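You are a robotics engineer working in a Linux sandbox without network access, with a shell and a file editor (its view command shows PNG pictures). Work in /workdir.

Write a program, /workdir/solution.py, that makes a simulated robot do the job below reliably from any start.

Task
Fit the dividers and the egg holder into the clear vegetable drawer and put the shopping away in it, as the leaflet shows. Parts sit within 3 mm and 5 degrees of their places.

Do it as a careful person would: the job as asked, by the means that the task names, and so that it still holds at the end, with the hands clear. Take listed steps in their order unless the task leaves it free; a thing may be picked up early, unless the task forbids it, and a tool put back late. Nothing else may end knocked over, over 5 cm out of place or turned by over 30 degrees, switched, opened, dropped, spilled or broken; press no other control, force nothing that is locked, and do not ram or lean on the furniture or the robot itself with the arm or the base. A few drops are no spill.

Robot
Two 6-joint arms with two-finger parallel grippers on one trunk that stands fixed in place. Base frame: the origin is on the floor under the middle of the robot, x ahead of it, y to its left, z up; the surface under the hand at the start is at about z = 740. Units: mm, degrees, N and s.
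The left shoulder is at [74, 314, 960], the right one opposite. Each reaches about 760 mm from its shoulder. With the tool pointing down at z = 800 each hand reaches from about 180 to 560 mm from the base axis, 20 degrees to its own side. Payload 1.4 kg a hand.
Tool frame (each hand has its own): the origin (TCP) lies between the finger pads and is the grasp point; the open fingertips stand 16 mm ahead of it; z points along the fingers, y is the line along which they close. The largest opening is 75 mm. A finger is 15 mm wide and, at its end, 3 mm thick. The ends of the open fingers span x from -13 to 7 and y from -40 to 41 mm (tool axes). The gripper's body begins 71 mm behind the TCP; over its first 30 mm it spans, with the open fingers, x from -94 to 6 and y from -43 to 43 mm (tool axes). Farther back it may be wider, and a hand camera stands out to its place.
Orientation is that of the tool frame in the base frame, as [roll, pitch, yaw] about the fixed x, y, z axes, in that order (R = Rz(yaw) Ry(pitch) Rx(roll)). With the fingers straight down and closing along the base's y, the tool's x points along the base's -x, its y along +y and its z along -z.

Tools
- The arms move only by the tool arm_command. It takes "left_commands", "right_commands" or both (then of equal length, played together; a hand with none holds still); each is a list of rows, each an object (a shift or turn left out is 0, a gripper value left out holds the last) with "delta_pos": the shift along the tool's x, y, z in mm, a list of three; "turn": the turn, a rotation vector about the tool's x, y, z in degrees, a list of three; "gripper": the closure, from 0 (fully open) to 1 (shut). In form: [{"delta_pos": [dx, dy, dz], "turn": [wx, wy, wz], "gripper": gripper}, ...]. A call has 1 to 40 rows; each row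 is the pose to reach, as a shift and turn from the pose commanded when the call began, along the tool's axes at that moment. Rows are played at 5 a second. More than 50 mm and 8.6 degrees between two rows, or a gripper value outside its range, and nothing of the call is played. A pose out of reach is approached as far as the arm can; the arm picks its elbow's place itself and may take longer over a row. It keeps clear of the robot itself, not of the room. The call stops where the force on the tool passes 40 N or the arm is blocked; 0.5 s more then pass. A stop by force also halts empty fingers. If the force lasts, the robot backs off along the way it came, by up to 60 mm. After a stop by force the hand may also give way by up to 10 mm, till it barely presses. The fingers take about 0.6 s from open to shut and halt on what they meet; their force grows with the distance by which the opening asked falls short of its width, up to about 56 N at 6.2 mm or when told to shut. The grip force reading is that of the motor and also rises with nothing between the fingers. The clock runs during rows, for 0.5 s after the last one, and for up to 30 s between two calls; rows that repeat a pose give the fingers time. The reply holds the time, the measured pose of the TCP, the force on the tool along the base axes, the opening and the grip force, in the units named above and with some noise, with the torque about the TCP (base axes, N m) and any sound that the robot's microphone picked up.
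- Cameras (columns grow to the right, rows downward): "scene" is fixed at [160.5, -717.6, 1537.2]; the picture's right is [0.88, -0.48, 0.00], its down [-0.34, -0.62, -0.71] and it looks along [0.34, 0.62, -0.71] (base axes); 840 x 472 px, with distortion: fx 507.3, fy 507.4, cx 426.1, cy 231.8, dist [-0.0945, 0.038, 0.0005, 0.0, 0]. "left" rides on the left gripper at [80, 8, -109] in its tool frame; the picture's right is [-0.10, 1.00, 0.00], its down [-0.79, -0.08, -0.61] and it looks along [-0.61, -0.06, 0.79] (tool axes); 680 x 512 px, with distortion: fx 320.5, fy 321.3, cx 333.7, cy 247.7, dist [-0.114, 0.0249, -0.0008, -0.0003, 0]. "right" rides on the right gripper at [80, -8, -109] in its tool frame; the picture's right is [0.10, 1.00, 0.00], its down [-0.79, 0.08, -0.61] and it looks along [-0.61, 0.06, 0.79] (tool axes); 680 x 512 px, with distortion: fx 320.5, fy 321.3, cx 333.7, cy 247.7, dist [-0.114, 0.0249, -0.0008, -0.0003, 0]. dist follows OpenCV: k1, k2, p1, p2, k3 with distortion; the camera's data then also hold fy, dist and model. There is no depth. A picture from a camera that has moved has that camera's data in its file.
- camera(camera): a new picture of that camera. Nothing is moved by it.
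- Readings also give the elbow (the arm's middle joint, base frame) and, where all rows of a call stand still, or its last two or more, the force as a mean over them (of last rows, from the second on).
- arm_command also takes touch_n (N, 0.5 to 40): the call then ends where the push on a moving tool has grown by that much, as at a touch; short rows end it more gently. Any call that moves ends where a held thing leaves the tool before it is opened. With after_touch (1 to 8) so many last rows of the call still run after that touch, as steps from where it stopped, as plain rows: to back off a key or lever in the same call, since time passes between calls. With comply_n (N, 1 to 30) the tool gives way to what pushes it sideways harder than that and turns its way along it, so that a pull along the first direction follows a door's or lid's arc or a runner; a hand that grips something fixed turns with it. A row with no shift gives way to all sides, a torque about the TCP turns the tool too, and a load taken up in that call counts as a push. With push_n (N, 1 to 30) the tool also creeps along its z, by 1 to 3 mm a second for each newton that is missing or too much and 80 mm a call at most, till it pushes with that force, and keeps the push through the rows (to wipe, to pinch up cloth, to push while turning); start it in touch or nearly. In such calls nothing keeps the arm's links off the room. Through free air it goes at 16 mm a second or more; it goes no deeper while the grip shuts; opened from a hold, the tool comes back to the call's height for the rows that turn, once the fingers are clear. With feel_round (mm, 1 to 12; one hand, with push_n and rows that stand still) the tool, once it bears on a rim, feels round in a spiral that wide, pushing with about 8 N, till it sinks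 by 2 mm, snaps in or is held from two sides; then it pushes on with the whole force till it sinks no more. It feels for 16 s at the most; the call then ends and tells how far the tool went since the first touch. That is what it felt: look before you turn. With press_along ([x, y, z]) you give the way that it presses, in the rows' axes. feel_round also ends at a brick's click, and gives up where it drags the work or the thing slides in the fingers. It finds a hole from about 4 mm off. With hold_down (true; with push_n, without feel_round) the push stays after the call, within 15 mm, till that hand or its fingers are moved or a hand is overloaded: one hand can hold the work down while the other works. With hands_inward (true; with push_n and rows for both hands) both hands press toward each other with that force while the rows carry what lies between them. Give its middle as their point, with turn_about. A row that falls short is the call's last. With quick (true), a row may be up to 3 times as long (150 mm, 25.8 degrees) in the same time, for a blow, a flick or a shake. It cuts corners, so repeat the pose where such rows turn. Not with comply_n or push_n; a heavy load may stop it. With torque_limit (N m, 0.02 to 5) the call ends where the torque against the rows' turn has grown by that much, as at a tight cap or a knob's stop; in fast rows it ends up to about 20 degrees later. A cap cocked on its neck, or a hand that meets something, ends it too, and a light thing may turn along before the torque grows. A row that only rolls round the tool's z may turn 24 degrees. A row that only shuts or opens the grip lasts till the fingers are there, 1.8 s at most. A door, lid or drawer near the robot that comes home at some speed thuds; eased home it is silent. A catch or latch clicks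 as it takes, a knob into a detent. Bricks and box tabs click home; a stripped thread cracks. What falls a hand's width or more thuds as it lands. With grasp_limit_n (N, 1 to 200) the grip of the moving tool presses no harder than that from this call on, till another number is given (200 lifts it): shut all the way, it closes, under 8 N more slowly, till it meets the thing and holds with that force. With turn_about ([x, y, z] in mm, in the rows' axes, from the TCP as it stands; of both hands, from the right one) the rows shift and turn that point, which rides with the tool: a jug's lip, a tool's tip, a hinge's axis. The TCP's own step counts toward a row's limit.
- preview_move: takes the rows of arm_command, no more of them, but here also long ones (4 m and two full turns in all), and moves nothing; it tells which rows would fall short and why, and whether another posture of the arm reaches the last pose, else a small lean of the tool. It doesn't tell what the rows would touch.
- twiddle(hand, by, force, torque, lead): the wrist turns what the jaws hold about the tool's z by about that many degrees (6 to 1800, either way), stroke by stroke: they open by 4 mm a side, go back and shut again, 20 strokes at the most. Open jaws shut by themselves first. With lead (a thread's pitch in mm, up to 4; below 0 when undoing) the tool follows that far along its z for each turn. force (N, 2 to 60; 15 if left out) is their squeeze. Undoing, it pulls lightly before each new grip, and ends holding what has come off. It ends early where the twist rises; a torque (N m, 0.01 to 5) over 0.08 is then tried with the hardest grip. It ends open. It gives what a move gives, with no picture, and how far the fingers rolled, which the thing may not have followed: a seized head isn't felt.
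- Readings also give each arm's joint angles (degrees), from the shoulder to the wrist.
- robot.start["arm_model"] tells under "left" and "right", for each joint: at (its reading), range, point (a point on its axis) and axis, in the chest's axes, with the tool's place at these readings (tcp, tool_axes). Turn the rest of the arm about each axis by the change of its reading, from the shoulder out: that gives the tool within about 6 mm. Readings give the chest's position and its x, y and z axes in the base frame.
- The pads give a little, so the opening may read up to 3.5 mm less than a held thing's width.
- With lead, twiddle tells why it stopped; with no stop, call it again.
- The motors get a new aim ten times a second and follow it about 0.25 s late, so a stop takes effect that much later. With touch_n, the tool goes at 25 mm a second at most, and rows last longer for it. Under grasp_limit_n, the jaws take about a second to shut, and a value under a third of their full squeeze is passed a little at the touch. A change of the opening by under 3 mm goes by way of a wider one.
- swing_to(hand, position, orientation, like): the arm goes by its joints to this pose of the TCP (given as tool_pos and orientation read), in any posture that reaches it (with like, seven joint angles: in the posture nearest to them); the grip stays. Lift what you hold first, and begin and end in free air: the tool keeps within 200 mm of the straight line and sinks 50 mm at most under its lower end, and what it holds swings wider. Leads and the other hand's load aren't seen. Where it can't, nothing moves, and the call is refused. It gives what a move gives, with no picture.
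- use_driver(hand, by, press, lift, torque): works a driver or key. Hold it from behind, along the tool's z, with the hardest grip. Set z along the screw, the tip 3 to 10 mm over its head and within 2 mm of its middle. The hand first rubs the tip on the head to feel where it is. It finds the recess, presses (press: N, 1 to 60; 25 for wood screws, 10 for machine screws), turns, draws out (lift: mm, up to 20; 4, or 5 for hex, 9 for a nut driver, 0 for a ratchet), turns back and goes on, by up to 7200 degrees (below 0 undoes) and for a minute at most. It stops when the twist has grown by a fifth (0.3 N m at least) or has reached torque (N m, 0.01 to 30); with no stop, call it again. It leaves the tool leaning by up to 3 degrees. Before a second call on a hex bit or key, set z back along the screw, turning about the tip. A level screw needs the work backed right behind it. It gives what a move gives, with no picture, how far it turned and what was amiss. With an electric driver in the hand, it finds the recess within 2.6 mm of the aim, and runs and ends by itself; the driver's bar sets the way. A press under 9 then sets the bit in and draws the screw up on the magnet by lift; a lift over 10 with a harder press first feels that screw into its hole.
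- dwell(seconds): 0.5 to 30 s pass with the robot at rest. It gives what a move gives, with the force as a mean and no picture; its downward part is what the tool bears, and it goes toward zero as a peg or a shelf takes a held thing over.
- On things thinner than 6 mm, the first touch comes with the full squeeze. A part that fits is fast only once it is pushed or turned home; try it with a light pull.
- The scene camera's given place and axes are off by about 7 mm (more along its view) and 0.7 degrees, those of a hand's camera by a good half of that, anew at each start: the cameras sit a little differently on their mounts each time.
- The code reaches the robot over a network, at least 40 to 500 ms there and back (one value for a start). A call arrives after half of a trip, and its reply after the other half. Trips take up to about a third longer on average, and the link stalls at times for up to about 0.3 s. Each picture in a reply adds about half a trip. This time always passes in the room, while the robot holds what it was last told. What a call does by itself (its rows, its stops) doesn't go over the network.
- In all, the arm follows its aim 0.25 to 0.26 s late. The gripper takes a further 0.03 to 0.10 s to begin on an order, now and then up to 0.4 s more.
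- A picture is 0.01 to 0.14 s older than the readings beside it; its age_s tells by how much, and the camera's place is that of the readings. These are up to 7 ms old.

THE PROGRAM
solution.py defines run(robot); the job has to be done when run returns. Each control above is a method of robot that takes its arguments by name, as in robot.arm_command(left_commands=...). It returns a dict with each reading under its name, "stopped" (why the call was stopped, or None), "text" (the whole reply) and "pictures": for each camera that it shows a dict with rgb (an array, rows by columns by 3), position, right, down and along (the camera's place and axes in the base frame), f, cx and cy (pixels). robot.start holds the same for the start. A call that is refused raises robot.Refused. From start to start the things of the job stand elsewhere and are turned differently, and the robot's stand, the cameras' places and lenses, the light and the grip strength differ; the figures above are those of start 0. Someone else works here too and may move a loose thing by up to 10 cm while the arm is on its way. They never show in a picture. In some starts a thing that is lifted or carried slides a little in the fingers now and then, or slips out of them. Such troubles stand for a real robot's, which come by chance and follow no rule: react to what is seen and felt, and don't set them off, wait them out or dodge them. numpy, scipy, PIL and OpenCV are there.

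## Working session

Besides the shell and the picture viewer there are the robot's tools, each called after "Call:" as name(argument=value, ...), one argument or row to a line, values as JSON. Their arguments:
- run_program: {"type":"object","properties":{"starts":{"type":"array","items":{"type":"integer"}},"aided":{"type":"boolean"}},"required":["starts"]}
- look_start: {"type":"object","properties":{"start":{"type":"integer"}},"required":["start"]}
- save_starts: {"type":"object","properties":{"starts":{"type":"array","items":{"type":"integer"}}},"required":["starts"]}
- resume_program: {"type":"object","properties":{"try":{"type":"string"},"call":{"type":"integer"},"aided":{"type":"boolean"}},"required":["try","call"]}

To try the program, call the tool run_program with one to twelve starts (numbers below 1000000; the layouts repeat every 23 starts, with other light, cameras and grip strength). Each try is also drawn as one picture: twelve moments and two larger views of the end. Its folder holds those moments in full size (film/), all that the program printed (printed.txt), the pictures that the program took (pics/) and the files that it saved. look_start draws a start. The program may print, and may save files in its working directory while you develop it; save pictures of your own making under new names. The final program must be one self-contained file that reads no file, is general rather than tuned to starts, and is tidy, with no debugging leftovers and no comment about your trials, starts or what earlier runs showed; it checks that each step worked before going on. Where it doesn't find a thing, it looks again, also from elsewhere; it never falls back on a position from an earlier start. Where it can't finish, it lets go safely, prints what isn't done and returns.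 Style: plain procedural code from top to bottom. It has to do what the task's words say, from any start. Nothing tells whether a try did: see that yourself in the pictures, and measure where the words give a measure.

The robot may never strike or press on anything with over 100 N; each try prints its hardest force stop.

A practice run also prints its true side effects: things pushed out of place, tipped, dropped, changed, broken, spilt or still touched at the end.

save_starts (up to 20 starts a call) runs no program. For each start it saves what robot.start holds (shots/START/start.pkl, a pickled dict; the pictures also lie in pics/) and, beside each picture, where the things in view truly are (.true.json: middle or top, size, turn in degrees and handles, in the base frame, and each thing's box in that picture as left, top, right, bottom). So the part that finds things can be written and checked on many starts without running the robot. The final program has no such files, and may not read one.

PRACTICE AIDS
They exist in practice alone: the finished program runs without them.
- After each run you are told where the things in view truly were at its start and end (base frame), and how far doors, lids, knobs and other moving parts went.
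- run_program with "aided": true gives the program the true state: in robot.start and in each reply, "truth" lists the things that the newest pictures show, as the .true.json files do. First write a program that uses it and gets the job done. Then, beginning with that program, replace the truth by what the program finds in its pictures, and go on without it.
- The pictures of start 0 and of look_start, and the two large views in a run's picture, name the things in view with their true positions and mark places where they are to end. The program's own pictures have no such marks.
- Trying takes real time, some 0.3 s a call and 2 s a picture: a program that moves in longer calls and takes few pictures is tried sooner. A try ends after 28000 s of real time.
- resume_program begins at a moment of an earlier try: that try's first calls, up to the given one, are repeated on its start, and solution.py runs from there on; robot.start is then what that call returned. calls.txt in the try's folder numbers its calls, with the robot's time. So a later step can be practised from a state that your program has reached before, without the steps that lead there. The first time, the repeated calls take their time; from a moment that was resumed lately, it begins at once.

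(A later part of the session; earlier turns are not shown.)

```bash
cd /workdir && cat dev/src/40_vision.py
```

```text
# ---------------------------------------------------------------- seeing

RANDOM = np.random.default_rng(0)


def project(view, points):
    """Pixels of points given in the camera's frame; those that it can't see land far outside."""
    lens = view['lens']
    k1, k2, p1, p2, k3 = lens['dist']
    depth = np.maximum(points[..., 2], 1e-3)
    x, y = points[..., 0] / depth, points[..., 1] / depth
    seen = (x * x + y * y < 3.5) & (depth > 15)
    x, y = np.where(seen, x, -2.5), np.where(seen, y, -2.5)
    r = x * x + y * y
    bulge = 1 + r * (k1 + r * (k2 + r * k3))
    column = lens['f'] * (x * bulge + 2 * p1 * x * y + p2 * (r + 2 * x * x)) + lens['cx']
    row = lens['fy'] * (y * bulge + p1 * (r + 2 * y * y) + 2 * p2 * x * y) + lens['cy']
    return np.where(seen[..., None], np.stack([column, row], -1), -999.0)


def pixel(image, at):
    """Nearest pixels; outside the picture, those of its border."""
    height, width = image.shape[:2]
    row = np.clip(at[..., 1] + 0.5, 0, height - 1).astype(int)
    column = np.clip(at[..., 0] + 0.5, 0, width - 1).astype(int)
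    return image.reshape(height * width, *image.shape[2:]).take(row * width + column, 0)


def colour_match(colours, which, shade=0.0):
    """How well colours fit their ranges, from 0 to 1; shade allows them to be that much darker."""
    ranges = COLOUR_RANGE[np.asarray(which, int)] - np.float32([[shade, 0], [0, 0], [0, 0]])
    excess = np.maximum(np.maximum(ranges[..., 0] - colours, colours - ranges[..., 1]), 0) / COLOUR_SOFT
    return np.exp(-0.5 * norm(excess) ** 2)


def mask_robot(view):
    """Marks the border of the picture and the pixels that the robot may cover."""
    mask = np.zeros(view['colour'].shape[:2], np.uint8)
    cv2.rectangle(mask, (0, 0), (mask.shape[1] - 1, mask.shape[0] - 1), 1, 5)
    to_camera = inverse(where(view['camera']))
    for hand, arm in ARMS.items():
        balls = hand_balls(arm['opening'])
        points = carry(to_camera @ where(hand), balls[:, :3])
        for finger in np.split(points[:2 * len(FINGER_POINTS)], 2):
            for low, high in ((-15, 17), (-33, -13), (-70, -29)):
                at = project(view, finger[(FINGER_POINTS[:, 2] > low) & (FINGER_POINTS[:, 2] < high)])
                if (at > -999).all():
                    hull = cv2.convexHull(at.round().astype(np.int32))
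                    cv2.fillConvexPoly(mask, hull, 1)
                    cv2.polylines(mask, [hull], True, 1, int(2 + 5 * view['lens']['f'] / norm(finger[0])))
        links = arm_balls(hand, arm['joints'])
        points = np.vstack([points[-len(BODY_BALLS):], carry(to_camera, links[:, :3])])
        for at, point, radius in zip(project(view, points), points, np.r_[BODY_BALLS[:, 3], links[:, 3]]):
            if at[0] > -999 and point[2] > 2 * radius:
                cv2.circle(mask, tuple(at.astype(int).tolist()), int((radius + 4) * view['lens']['f'] / point[2]), 1, -1)
    view['masked'] = mask > 0


def make_view(camera, picture):
    """Prepares a picture: its colours relative to the table's wood, and what the robot hides."""
    if camera in ARMS:
        take_reading(camera, picture_pose(picture) @ inverse(THINGS[camera + ' camera']['base']))
    rgb = cv2.GaussianBlur(picture['rgb'].astype(np.float32), (0, 0), 0.8) + 6
    red, green, blue = np.moveaxis(np.log(rgb), -1, 0)
    colour = np.dstack([(red + green + blue) / 3, red - blue, green - (red + blue) / 2])
    lens = {key: picture[key] for key in ('f', 'fy', 'cx', 'cy', 'dist')}
    view = dict(camera=camera + ' camera', lens=lens, colour=colour, arms=postures(), pose=where(camera + ' camera'))
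    mask_robot(view)
    table = np.stack(grid(span(240, 820, 8), span(-720, 650, 8), [TABLE_Z]), -1)
    at = project(view, carry(inverse(where(view['camera'])), table))
    at = at[~pixel(view['masked'], at)]
    sample = pixel(colour, at)
    at = at[(abs(sample[:, 1] - 0.65) < 0.3) & (abs(sample[:, 2] - 0.03) < 0.09)]
    eye = THINGS[view['camera']]
    if len(at) > 30:
        eye['wood'] = np.median(pixel(colour, at), 0), np.median(pixel(rgb, at), 0)
    wood_colour, wood_rgb = eye.get('wood', (np.float32([4.1, 0.6, 0.03]), np.float32([80, 62, 45])))
    view.update(colour=(colour - wood_colour).astype(np.float16), light=(2000 * rgb / wood_rgb).astype(np.uint16))
    DEBUG(view.update(picture=picture) if '__OFFLINE__' in globals() else None)
    return view


def postures():
    return {hand: (arm['joints'], arm['opening']) for hand, arm in ARMS.items()}


def return_to(arms):
    """Sets the filter's arms to postures that they once had."""
    for hand, (q, opening) in arms.items():
        advance_arm(hand, q)
        ARMS[hand]['opening'] = opening


def outline(view, kind, poses):
    """Outline samples of a kind at a stack of poses in the camera's frame.

    Returns for each sample: its pose's number, its edge, the outward way in the thing's frame,
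    the pixel, the outward way in the picture, and pixels per mm."""
    edges = kind['edges']
    eyes = inverse(poses)[:, :3, 3]
    first = eyes @ edges[:, 3:6].T - (edges[:, :3] * edges[:, 3:6]).sum(1)
    second = eyes @ edges[:, 6:9].T - (edges[:, :3] * edges[:, 6:9]).sum(1)
    which, k = np.nonzero((first * second < 0) & ((first > 0) | (edges[:, 10] == 0)))
    edges = edges[k]
    outward = unit(edges[:, 3:6] * abs(second[which, k, None]) + edges[:, 6:9] * abs(first[which, k, None]))
    edges[:, :3] += edges[:, 11:12] * outward
    axes = poses[which, :3, :3]
    point = np.einsum('nij,nj->ni', axes, edges[:, :3]) + poses[which, :3, 3]
    way = np.einsum('nij,nj->ni', axes, outward)
    at = project(view, point)
    tangent = unit(project(view, point + 0.2 * unit(np.cross(point, way))) - at)
    normal = np.c_[tangent[:, 1], -tangent[:, 0]]
    scale = ((project(view, point + 0.2 * way) - at) * normal).sum(1) / 0.2
    return which, edges, outward, at, normal, scale


def room_solids(names, known=None):
    """The solids of these things: for each the pose of its middle in the base frame, and its row."""
    poses, rows = [np.zeros((0, 4, 4))], [np.zeros((0, 8))]
    for name in names:
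        solids = THINGS[name]['kind']['solids']
        poses.append(locate(name, known)[0] @ shift(*solids[:, :3].T))
        rows.append(solids)
    return np.concatenate(poses), np.concatenate(rows)


def hidden(points, eye, solids):
    """Which of the points have a solid between them and the eye."""
    poses, rows = solids
    to_solid = inverse(poses)
    start = carry(to_solid, points)
    way = carry(to_solid, eye[None]) - start + 1e-9
    ends = np.stack([(sign * (rows[:, None, 3:6] + 0.5) - start) / way for sign in (-1, 1)])
    enter, leave = np.maximum(ends.min(0).max(-1), 1.5 / norm(way)), np.minimum(ends.max(0).min(-1), 1)
    s, k = np.nonzero(enter < leave)
    share = enter[s, k] + (leave - enter)[s, k] * np.array([[0.25], [0.5], [0.75]])
    inside = solid_distance(rows[s], start[s, k] + share[..., None] * way[s, k]).min(0) < 0.5
    return np.isin(np.arange(len(points)), k[inside])


def edge_candidates(view, at, normal, colours, reach, masked):
    """The likeliest edges along each sample's normal: their offsets (pixels) and weights."""
    steps = np.arange(-reach - 3, reach + 4)
    line = at[:, None] + steps[:, None] * normal[:, None]
    profile = 0
    for aside in (-1.5, 0, 1.5):
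        spots = (line + aside * normal[:, None, ::-1] * (1, -1)).astype(np.float32)
        profile = profile + cv2.remap(view['light'], spots[..., 0], spots[..., 1], cv2.INTER_LINEAR,
                                      borderMode=cv2.BORDER_REPLICATE).astype(np.float32)
    slope = norm(profile[:, 4:-2] - profile[:, 2:-4])
    before, middle, after = slope[:, :-2], slope[:, 1:-1], slope[:, 2:]
    offset = steps[4:-4] + np.clip((before - after) / (2 * (before - 2 * middle + after) - 1e-9), -0.5, 0.5)
    lit, shaded = (colour_match(pixel(view['colour'], line), colours[:, None], shade) for shade in (0, 1.1))
    match = 0.15 * lit + 0.85 * shaded
    inner, outer = np.maximum(match[:, 1:-7], match[:, 2:-6]), match[:, 7:-1]
    contrast = middle / norm(profile[:, 4:-4])
    weight = contrast ** 2 / (contrast ** 2 + 0.04 ** 2) * inner * (1 - 0.25 * outer)
    weight *= (middle > before) & (middle >= after) & ~(masked & pixel(view['masked'], line[:, 4:-4]))
    best = np.argsort(-weight, 1)[:, :4]
    return np.take_along_axis(offset, best, 1), np.take_along_axis(weight, best, 1)


def fit_outline(view, kind, camera, pose, solids, mean, cov):
    """Fits a kind's outline to a picture, given a prior on the shift and turn from its pose.

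    Returns None where too little of it is in sight."""
    start = pose @ from_six(mean)
    _, edges, outward, at, normal, scale = outline(view, kind, (inverse(camera) @ start)[None])
    masked = kind is not KINDS['fingers']
    keep = np.flatnonzero(~pixel(view['masked'], at) if masked else at[:, 0] > 0)
    cells = np.c_[at[keep] // 5, normal[keep] > 0]
    keep = keep[np.unique(cells, axis=0, return_index=True)[1]]
    keep = keep[~hidden(carry(start, edges[keep, :3]), camera[:3, 3], solids)]
    if len(keep) < 8:
        return None
    edges, outward, at, normal, scale = (a[keep] for a in (edges, outward, at, normal, scale))
    rate = scale[:, None] * np.c_[outward, np.radians(np.cross(edges[:, :3], outward))]
    spread = np.percentile(np.sqrt(((rate @ cov) * rate).sum(1).clip(0)), 90)
    offset, weight = edge_candidates(view, at, normal, edges[:, 9], int(np.clip(2.5 * spread + 5, 6, 60)), masked)
    noise = np.hypot(0.5, kind['rough'] * scale)
    values, vectors = np.linalg.eigh(cov)
    root = vectors * np.sqrt(values.clip(0))
    white = rate @ root

    def closeness(guess, blur):
        miss = (offset - (guess @ white.T)[..., None]) / np.hypot(noise, blur)[:, None]
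        return weight * np.exp(-0.5 * miss ** 2)

    def merit(guess, blur):
        return np.log(closeness(guess, blur).max(-1) + 0.2).sum(-1) - (guess ** 2).sum(-1)

    guesses, width = np.zeros((1, 6)), 1.3
    while spread * width > 1.5:
        drawn = guesses[RANDOM.integers(len(guesses), size=400)] + RANDOM.normal(size=(400, 6)) * width
        drawn, width = np.vstack([guesses, drawn]), width / 2
        guesses = drawn[np.argsort(-merit(drawn, spread * width * 0.7))[:12]]
    for blur in (1.5, 1.0, 0.7, 0.5, 0.3, 0, 0):
        close = closeness(guesses, blur)
        share = close / (close.sum(-1, keepdims=True) + 0.08) / (noise ** 2 + blur ** 2)[:, None] / 3
        normal_matrix = np.einsum('gn,ni,nj->gij', share.sum(-1), white, white) + np.eye(6)
        guesses = np.linalg.solve(normal_matrix, ((share * offset).sum(-1) @ white)[..., None])[..., 0]
    best = np.argmax(merit(guesses, 0))
    information = rate.T @ (share[best].sum(-1)[:, None] * rate)
    return dict(count=len(keep), support=closeness(guesses[best], 1.0).max(-1).mean(), surprise=norm(guesses[best]),
                change=root @ guesses[best], information=information,
                pull=rate.T @ (share[best] * offset).sum(-1) + information @ mean,
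                DEBUG=(edges, outward, at, normal, scale, offset, close[best], rate))


def shaped_things():
    return [name for name, thing in THINGS.items() if thing['kind'] and thing['kind'] is not KINDS['fingers']
            and not thing.get('lost')]


def solids_around(name, known=None):
    return room_solids([other for other in shaped_things() if other != name and 'fingers' not in name], known)


def holds_by_edges(hand):
    return ARMS[hand]['holds'] in RACK_PLACES and ARMS[hand]['gripped'] > 30


def to_fit(view):
    """The things whose outlines are to be fitted to a picture, the large ones first."""
    hand = THINGS[view['camera']]['parent']
    edge_on = [name for name in RACK_PLACES if hand and ARMS[hand]['holds'] == name and not holds_by_edges(hand)]
    fingers = [hand + ' fingers'] if hand and ARMS[hand]['opening'] > FULL_OPEN - 0.6 else []
    return fingers + sorted((name for name in shaped_things() if name not in edge_on + ['rack']),
                            key=lambda name: -THINGS[name]['kind']['size'])


def fit_all(view, names):
    """Updates the filter with the outline of each of these things that is in sight; returns their fits."""
    prior_mean, prior_cov = FILTER['mean'].copy(), FILTER['cov'].copy()
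    for _ in range(3):
        mask_robot(view)
        known, fits = {}, {}
        camera, camera_twist = locate(view['camera'], known)
        mean, cov = prior_mean.copy(), prior_cov.copy()
        for name in names:
            pose, twist = locate(name, known)
            kind = THINGS[name]['kind']
            change = np.linalg.solve(adjoint(pose), twist - camera_twist)
            expected, shared = change @ (mean - FILTER['mean']), cov @ change.T
            fit = fit_outline(view, kind, camera, pose, solids_around(name, known), expected, change @ shared)
            if fit is None:
                continue
            fits[name] = fit
            fit['good'] = fit['support'] > 0.42 and fit['surprise'] < 5
            if fit['good']:
                floor = np.diag(np.repeat([1, np.degrees(1 / kind['size'])], 3) ** 2) * (0.15 + kind['rough'] / 2) ** 2
                soften = inverse(np.eye(6) + fit['information'] @ floor)
                information, pull = soften @ fit['information'], soften @ fit['pull']
                gain = shared @ inverse(np.eye(6) + information @ change @ shared)
                mean = mean + gain @ (pull - information @ expected)
                cov = cov - gain @ information @ shared.T
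        FILTER.update(mean=mean, cov=(cov + cov.T) / 2)
        view['pose'] = where(view['camera'])
        if norm(to_six(inverse(camera) @ view['pose']) * (1, 1, 1, 4, 4, 4)) < 4:
            break
    return fits


def stray_of(name):
    """How far a thing may have slid in the fingers or been nudged, and along which axes."""
    parent, size = THINGS[name]['parent'], THINGS[name]['kind']['size']
    if parent in ARMS:
        return [5, 0.1, 6, 0.2, 10, 0.2], where(parent)
    if name in RACK_PLACES:
        return [0.3, 0, 3, 0, 120 / size, 0] if parent == 'drawer' else [2, 1, 3, 1, 120 / size, 0.3], where(name)
    if parent == 'egg holder':
        return [0.5, 0.5, 1.5, 10, 10, 0], where(name) @ shift(0, 0, 16)
    lean = 4 * (sort_of(name) in ('egg', 'mandarin'))
    return [5, 5, 1.0 * (parent is not None), lean, lean, 200 / size], where(name)


def has_strayed(view, name, fit):
    """Whether the picture shows a thing clearly better a little aside of where it is thought to be."""
    held = THINGS[name]['parent'] in ARMS
    enough, resting = 20 + 10 * held + 40 * (name == 'egg holder'), name in RACK_PLACES and not held
    if fit['count'] < enough or 'fingers' in name or (fit['good'] and fit['support'] > (0.5 if resting else 0.7)):
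        return False
    spread = spread_of(name, *stray_of(name))
    wider = fit_outline(view, THINGS[name]['kind'], view['pose'], where(name), solids_around(name), np.zeros(6),
                        spread @ spread.T + np.diag(doubt(name, view['camera']) ** 2))
    return bool(wider) and wider['support'] > max(0.55, fit['support'] + (0.12 if fit['surprise'] < 5 else -0.03))


def track(view, may_stray=True, names=None):
    """Takes a picture into the filter, all of it or only some things. Returns the fit of each thing in sight."""
    now = postures()
    return_to(view['arms'])
    before, names = snapshot(), names or to_fit(view)
    fits = fit_all(view, names)
    strays = [name for name, fit in fits.items() if may_stray and has_strayed(view, name, fit)]
    if strays:
        DEBUG('  strays', {name: round(fits[name]['support'], 2) for name in strays})
        FILTER.update(before)
        for name in strays:
            loosen(name, *stray_of(name))
        fits = fit_all(view, names)
    return_to(now)
    return fits


def edge_maps(view):
    """How much every second pixel looks like an edge (0 to 250), for eight ways of its normal."""
    if 'edge maps' not in view:
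        light = cv2.GaussianBlur(view['light'].astype(np.float32), (0, 0), 1.0)
        across, down = (cv2.Sobel(light, -1, *way) / 4 / norm(light)[..., None] for way in ((1, 0), (0, 1)))
        slopes = [(2500 * np.minimum(norm(across * np.cos(a) + down * np.sin(a)), 0.1)).astype(np.uint8)
                  for a in np.float32(np.arange(8) * np.pi / 8)]
        ridges = [cv2.dilate(cv2.subtract(slopes[k], slopes[k - 4]), np.ones((3, 3))) for k in range(8)]
        view['edge maps'] = np.dstack([cv2.GaussianBlur(ridge, (0, 0), 1.5)[::2, ::2] for ridge in ridges])
    return view['edge maps']


def colour_score(view, kind, poses):
    """For poses in the camera's frame: the summed match of the spots in sight, and their number."""
    at = project(view, carry(poses, kind['spots'][:, :3]))
    seen = ~pixel(view['masked'], at)
    return (colour_match(pixel(view['colour'], at), kind['spots'][:, 3]) * seen).sum(1), seen.sum(1)


def outline_score(view, kind, poses):
    """The same for the outline."""
    sparse = dict(edges=kind['edges'][np.random.default_rng(0).permutation(len(kind['edges']))[:450]])
    which, edges, _, at, normal, _ = outline(view, sparse, poses)
    seen = ~pixel(view['masked'], at)
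    which, edges, at, normal = which[seen], edges[seen], at[seen], normal[seen]
    way = np.round(np.arctan2(normal[:, 1], normal[:, 0]) * 8 / np.pi).astype(int) % 8
    score = pixel(edge_maps(view), at / 2)[np.arange(len(at)), way] / 250
    score *= colour_match(pixel(view['colour'], at - 4 * normal), edges[:, 9])
    return np.bincount(which, score, len(poses)), np.bincount(which, minlength=len(poses))


def pooled(scorer, views, kind, poses, slack):
    """A score's mean over all that the pictures show of each pose; slack favours what is well seen."""
    sums = np.zeros((2, len(poses)))
    for view in views:
        to_camera = inverse(view['pose'])
        middles = carry(to_camera, poses[:, :3, 3])
        margin = kind['size'] * view['lens']['f'] / norm(middles)[:, None]
        at = project(view, middles)
        near = ((at > -margin) & (at < view['masked'].shape[::-1] + margin)).all(1)
        near = np.flatnonzero(near & (norm(middles) < 1.9 * view['lens']['f'] + kind['size']))
        batch = 4000 if scorer is colour_score else 300
        for start in range(0, len(near), batch):
            some = near[start:start + batch]
            sums[:, some] += scorer(view, kind, to_camera @ poses[some])
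    return sums[0] / (sums[1] + slack)


def on_table(x, y, yaw=0.0):
    return shift(x, y, TABLE_Z) @ spin(Z, yaw)


def propose(views, kind, places, turns, wanted):
    """The likeliest poses of a kind, well apart from each other, among these places and turns."""
    middle = dict(spots=kind['spots'][[np.argmin(norm(carry(turns[0], kind['spots'][:, :3])[:, :2]))]], size=0)
    places = places[pooled(colour_score, views, middle, places @ turns[0], 0.3) > 0.25]
    colour = np.array([pooled(colour_score, views, kind, places @ turn, 0.3 * len(kind['spots'])) for turn in turns])
    turn, place = np.nonzero(colour > 0.4 * colour.max(initial=0))
    poses, colour = places[place] @ turns[turn], colour[turn, place]
    colour *= 1 - 0.8 * pooled(colour_score, views, dict(kind, spots=kind['around']), poses, 0.1)
    best = np.argsort(-colour)[:1500]
    poses, score = poses[best], pooled(outline_score, views, kind, poses[best], 25) * colour[best]
    chosen = []
    while len(chosen) < wanted and score.max(initial=0) > 0.02:
        chosen.append(poses[np.argmax(score)])
        score[norm(poses[:, :3, 3] - chosen[-1][:3, 3]) < 20] = 0
    return chosen


def refine(views, name, pose, solids, turns):
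    """Fits the place of a thing, and by about so much its turns about its own axes, to all the pictures together."""
    spread = np.linalg.solve(adjoint(np.eye(4)), adjoint(middle_of(name))) * (3, 3, 3, *turns)
    mean, cov = np.zeros(6), spread @ spread.T
    for view in views * 2:
        fit = fit_outline(view, KINDS[sort_of(name)], view['pose'], pose, solids, mean, cov)
        if fit and fit['support'] > 0.3:
            mean = mean + fit['change']
            cov = cov @ inverse(np.eye(6) + fit['information'] @ cov) + spread @ spread.T / 9
    return pose @ from_six(mean)


def confirm(views, kind, pose, solids):
    """How well the pictures bear out a kind at about this pose, from 0 to 1."""
    cov = np.diag(np.square([3, 3, 1.5, 0.4, 0.4, 3 if kind['period'] else 0.01]))
    fits = [(view, fit_outline(view, kind, view['pose'], pose, solids, np.zeros(6), cov)) for view in views]
    fits = [(view, fit) for view, fit in fits if fit]
    if not fits:
        return 0.0
    support = sum(fit['support'] * fit['count'] for _, fit in fits) / (sum(fit['count'] for _, fit in fits) + 10)
    return support * np.sqrt(pooled(colour_score, [view for view, _ in fits], kind, pose[None], 0.1)[0])


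def distance_to(solids, points):
    """Distance from each point to the nearest solid."""
    least = np.full(len(points), 999.0)
    for pose, row in zip(*solids):
        least = np.minimum(least, solid_distance(row, carry(inverse(pose), points)))
    return least


def free_places(leave_out=()):
    """Places all over the table on which no known thing stands."""
    places = on_table(*grid(span(215, 850, 5), span(-790, 660, 5)))
    solids = room_solids([name for name in shaped_things() if name not in leave_out])
    return places[distance_to(solids, places[:, :3, 3] + 8 * Z) > 12]


def without_dividers(view):
    """The picture with the dividers masked that are known."""
    mask = view['masked'].astype(np.uint8)
    for name in set(RACK_PLACES) & set(shaped_things()):
        at = project(view, carry(inverse(view['pose']) @ where(name), THINGS[name]['kind']['edges'][:, :3]))
        if (at > -999).any():
            hull = cv2.convexHull(at[at[:, 0] > -999].astype(np.int32))
            cv2.polylines(cv2.fillConvexPoly(mask, hull, 1), [hull], True, 1, 7)
    return dict(view, masked=mask > 0)


def green_at(x, z):
    return dict(spots=np.c_[x, 0 * x, z, 0 * x + COLOUR['green']], size=x.max())


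def fallen_plate(views, half, x, y):
    """The pose of its middle in which a plate of this half length best covers the green around a spot
    that is not accounted for."""
    views = [without_dividers(view) for view in views]
    along, up = grid(span(-1, 1, 0.25), span(-1, 1, 0.5))
    rim = np.maximum(abs(along), abs(up)) == 1
    inside, outside = green_at(along * (half - 5), up * 30), green_at(along[rim] * (half + 4), up[rim] * 39)
    points = np.stack(grid(x + span(-180, 180, 6), y + span(-180, 180, 6), TABLE_Z + span(2, 90, 11)), -1)
    green = pooled(colour_score, views, green_at(np.zeros(1), np.zeros(1)), shift(*points.T), 0.5)
    tries = np.c_[RANDOM.choice(points[np.argsort(-green)[:min(max((green > 0.7).sum(), 200), 2000)]], 8000),
                  RANDOM.uniform((0, -10, 20), (360, 10, 100), (8000, 3))]
    for scatter in 0.75 ** np.arange(10):
        poses = shift(*tries[:, :3].T) @ spin(Z, tries[:, 3]) @ spin(Y, tries[:, 4]) @ spin(X, tries[:, 5])
        cover = pooled(colour_score, views, inside, poses, 15) - pooled(colour_score, views, outside, poses, 5)
        best = np.argsort(-cover)[:40]
        drawn = RANDOM.choice(tries[best], 1000) + scatter * RANDOM.normal(0, (6, 6, 6, 6, 5, 10), (1000, 6))
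        tries = np.vstack([tries[best], drawn])
    return poses[best[0]]


def fallen_divider(views, name, solids):
    """The poses in which a divider may have come to lie, with either edge as its top. Its length is
    taken to point about as it did before."""
    half = THINGS[name]['kind']['solids'][0, 3]
    poses = fallen_plate(views, half, *where(name)[:2, 3]) @ spin(Y, np.arange(0, 360, 180.0 if half > 40 else 90.0))
    middle = poses[np.argmax(poses[:, :3, 0] @ where(name)[:3, 0])]
    poses = middle @ spin(X, np.array([0, 180.0])) @ inverse(middle_of(name))
    return [refine(views, name, pose, solids, (5, 150 / half, 150 / half)) for pose in poses]


def find(names, views, places, yaws=None, may_topple=False):
    """Looks for things of one kind at these places; returns the names of those that it found."""
    sort = sort_of(names[0])
    kind, solids = KINDS[sort], room_solids([name for name in shaped_things() if name not in names])
    yaws = np.arange(0, kind['period'] or 1, 8.0) if yaws is None else np.array(yaws)
    poses = propose(views, kind, places, spin(Z, yaws), len(names) + 4)
    scored = [(confirm(views, kind, pose, solids), pose) for pose in poses]
    for tilt in TOPPLES[sort][1] if may_topple and sort in TOPPLES else ():
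        poses = propose(views, kind, places, toppled(sort, tilt, np.arange(0, 360, 20.0)), 8)
        poses = [refine(views, sort, pose, solids, (9, 9, 0)) for pose in poses]
        scored += [(confirm(views, kind, pose, solids) - 0.05, pose) for pose in poses]
    if may_topple and names[0] in RACK_PLACES:
        scored += [(confirm(views, kind, pose, solids) - 0.15, pose) for pose in fallen_divider(views, names[0], solids)]
    scored.sort(key=lambda pair: -pair[0])
    DEBUG(names[0], ' '.join('%.2f(%d,%d,%d,%d,t%d)' % (score, *pose[:3, 3], heading(pose), slant(pose)) for score, pose in scored[:len(names) + 4]))
    found = []
    for score, pose in scored:
        alike = [name for name in shaped_things()
                 if THINGS[name]['kind'] is kind and (name in found or name not in names)]
        apart = distance_to(room_solids(alike), (pose @ middle_of(sort))[None, :3, 3] + Z)[0]
        if score > 0.3 and len(found) < len(names) and apart > 12:
            found.append(names[len(found)])
            set_thing(found[-1], None, pose, [5, 5, 0.3, 0, 0, 4 if kind['period'] else 0])
    return found
```

View /workdir/view/a.png

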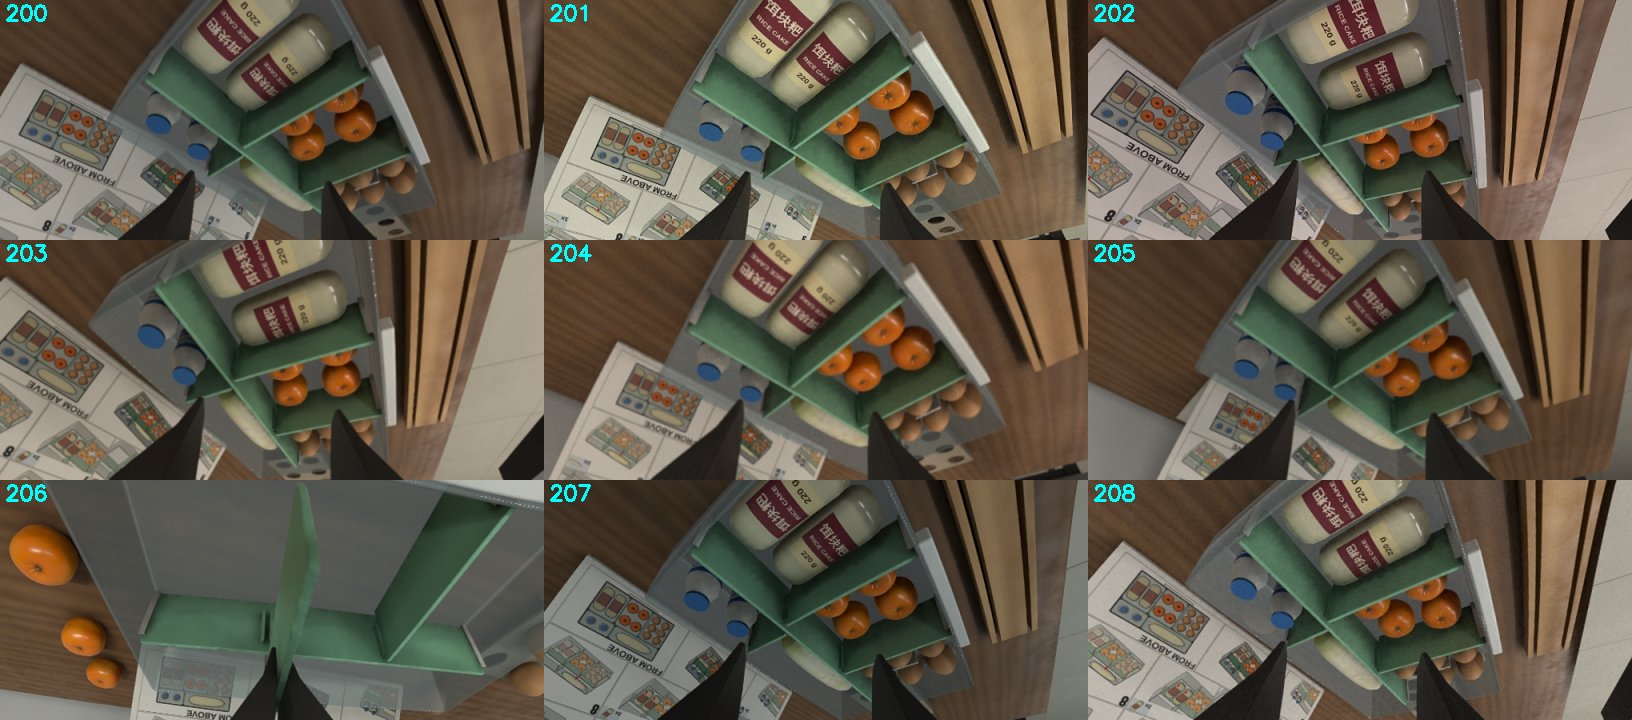

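```bash
cd /workdir && ls runs/030_start208/pics | grep -v json | head -60 | tr '\n' ' '; cat dev/raw.py; sed -n 1,60p dev/replay.py; cat dev/t32.py; cat dev/t33.py
```

```text
000_left.png 000_right.png 000_scene.png 008_left.png 011_left.png 015_left.png 018_left.png 022_left.png 026_left.png 029_left.png 033_left.png 038_right.png 042_right.png 045_right.png 049_right.png 053_right.png 056_right.png 060_right.png 064_right.png 070_right.png 072_right.png 077_right.png 087_right.png 090_right.png 094_right.png 100_left.png 104_left.png 107_left.png 111_left.png 114_left.png 117_left.png 121_left.png 124_left.png 129_right.png 132_right.png 136_right.png 139_right.png 142_right.png 146_right.png 149_right.png 152_right.png 159_right.png 162_right.png 165_right.png 171_left.png 175_left.png 178_left.png 181_left.png 184_left.png 188_left.png 191_left.png 194_left.png 199_right.png 202_right.png 205_right.png 208_right.png 212_right.png 215_right.png 218_right.png 221_right.png # python3 dev/raw.py RUN n,n,n [cols] [scale] -> view/a.png (raw pictures by file number)
import sys,glob,cv2,numpy as np
d=glob.glob('/workdir/runs/%s*'%sys.argv[1])[0]; cols=int(sys.argv[3]) if len(sys.argv)>3 else 3; s=float(sys.argv[4]) if len(sys.argv)>4 else .7
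ims=[]
for n in sys.argv[2].split(','):
    f=[f for f in glob.glob(d+'/pics/%03d_*'%int(n)) if f.endswith('g')][0]
    im=cv2.resize(cv2.resize(cv2.imread(f),(680,512)),None,fx=s,fy=s,interpolation=cv2.INTER_AREA); cv2.putText(im,f.split('/')[-1][:-4],(5,20),0,.7,(255,255,0),2); ims.append(im)
while len(ims)%cols: ims.append(0*ims[0])
cv2.imwrite('/workdir/view/a.png',np.vstack([np.hstack(ims[i:i+cols]) for i in range(0,len(ims),cols)]))
exec(open('/workdir/dev/lib.py').read())
import re
def load_run(run):
    d=glob.glob('/workdir/runs/%s*'%run)[0]; L=pickle.load(open(d+'/log.pkl','rb'))
    nums=sorted(int(os.path.basename(f).split('_')[0]) for f in glob.glob(d+'/pics/*.json'))
    L['dir']=d; L['nums']=nums[-len(L['views']):] if L['views'] else []
    return L
def set_state(s):
    THINGS.clear(); ARMS.clear()
    FILTER.update(table=Delaunay(s['table']) if s.get('table') is not None and s['table'].shape[1]==2 else None,mean=s['mean'].copy(),cov=s['cov'].astype(float))
    for h,a in s['arms'].items(): ARMS[h]={k:(v.copy() if hasattr(v,'copy') else v) for k,v in a.items()}
    for n,t in s['things'].items(): THINGS[n]=dict(t,kind=KINDS['fingers'] if 'fingers' in n else KINDS.get(sort_of(n)))
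def get_view(L,k,state=True):
    v=L['views'][k]; cam=v['camera'].split()[0]
    if state: set_state(v['state'])
    f=glob.glob(L['dir']+'/pics/%03d_%s.*g'%(L['nums'][k],cam))[0]
    pic=dict(v['picture'],rgb=cv2.imread(f)[:,:,::-1].copy())
    view=make_view(cam,pic); view['number']=k
    return view
if __name__=='__main__' and len(sys.argv)>2 and sys.argv[0].endswith('replay.py'):
    L=load_run(sys.argv[1]); ims=[]
    for k in map(int,sys.argv[2].split(',')):
        view=get_view(L,k); fits=track(view); DEBUG_FITS(view,fits)
        im=draw(view,fits,1.0,'nomask' not in sys.argv); cv2.putText(im,'v%d'%k,(5,20),0,.7,(255,255,255),2); ims.append(im)
    sheet(ims,int(sys.argv[3]) if len(sys.argv)>3 else 2)
exec(open('/workdir/dev/replay.py').read().split("if __name__")[0])
import time
L=load_run(sys.argv[1]); name=sys.argv[3]
for k in map(int,sys.argv[2].split(',')):
    set_state(L['views'][k]['state'])
    for h in ARMS:
        t=time.time(); ps=[plan_pinch(name,h) for _ in range(6)]
        print(k,h,np.round([p['cost'] for p in ps],1),min(ps,key=lambda p:p['cost'])['values'],'%.1fs'%((time.time()-t)/6))
exec(open('/workdir/dev/replay.py').read().split("if __name__")[0])
import resource
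for run,k,name,old in [('029_start158',150,'mandarin 3',13.0),('029_start144',124,'mandarin 3',11.5),('029_start151',136,'mandarin 4',10.8),('025_start97',118,'rice cake 1',9.1),('029_start160',123,'mandarin 4',8.9),('029_start140',22,'egg 2',6.2),('023_start89',124,'mandarin 4',15.8)]:
    L=load_run(run); set_state(L['views'][k]['state']); del L
    print(run,name,old,[np.round([plan_pinch(name,h)['cost'] for _ in range(3)],1).tolist() for h in ARMS])
print(resource.getrusage(0).ru_maxrss/1024)
```

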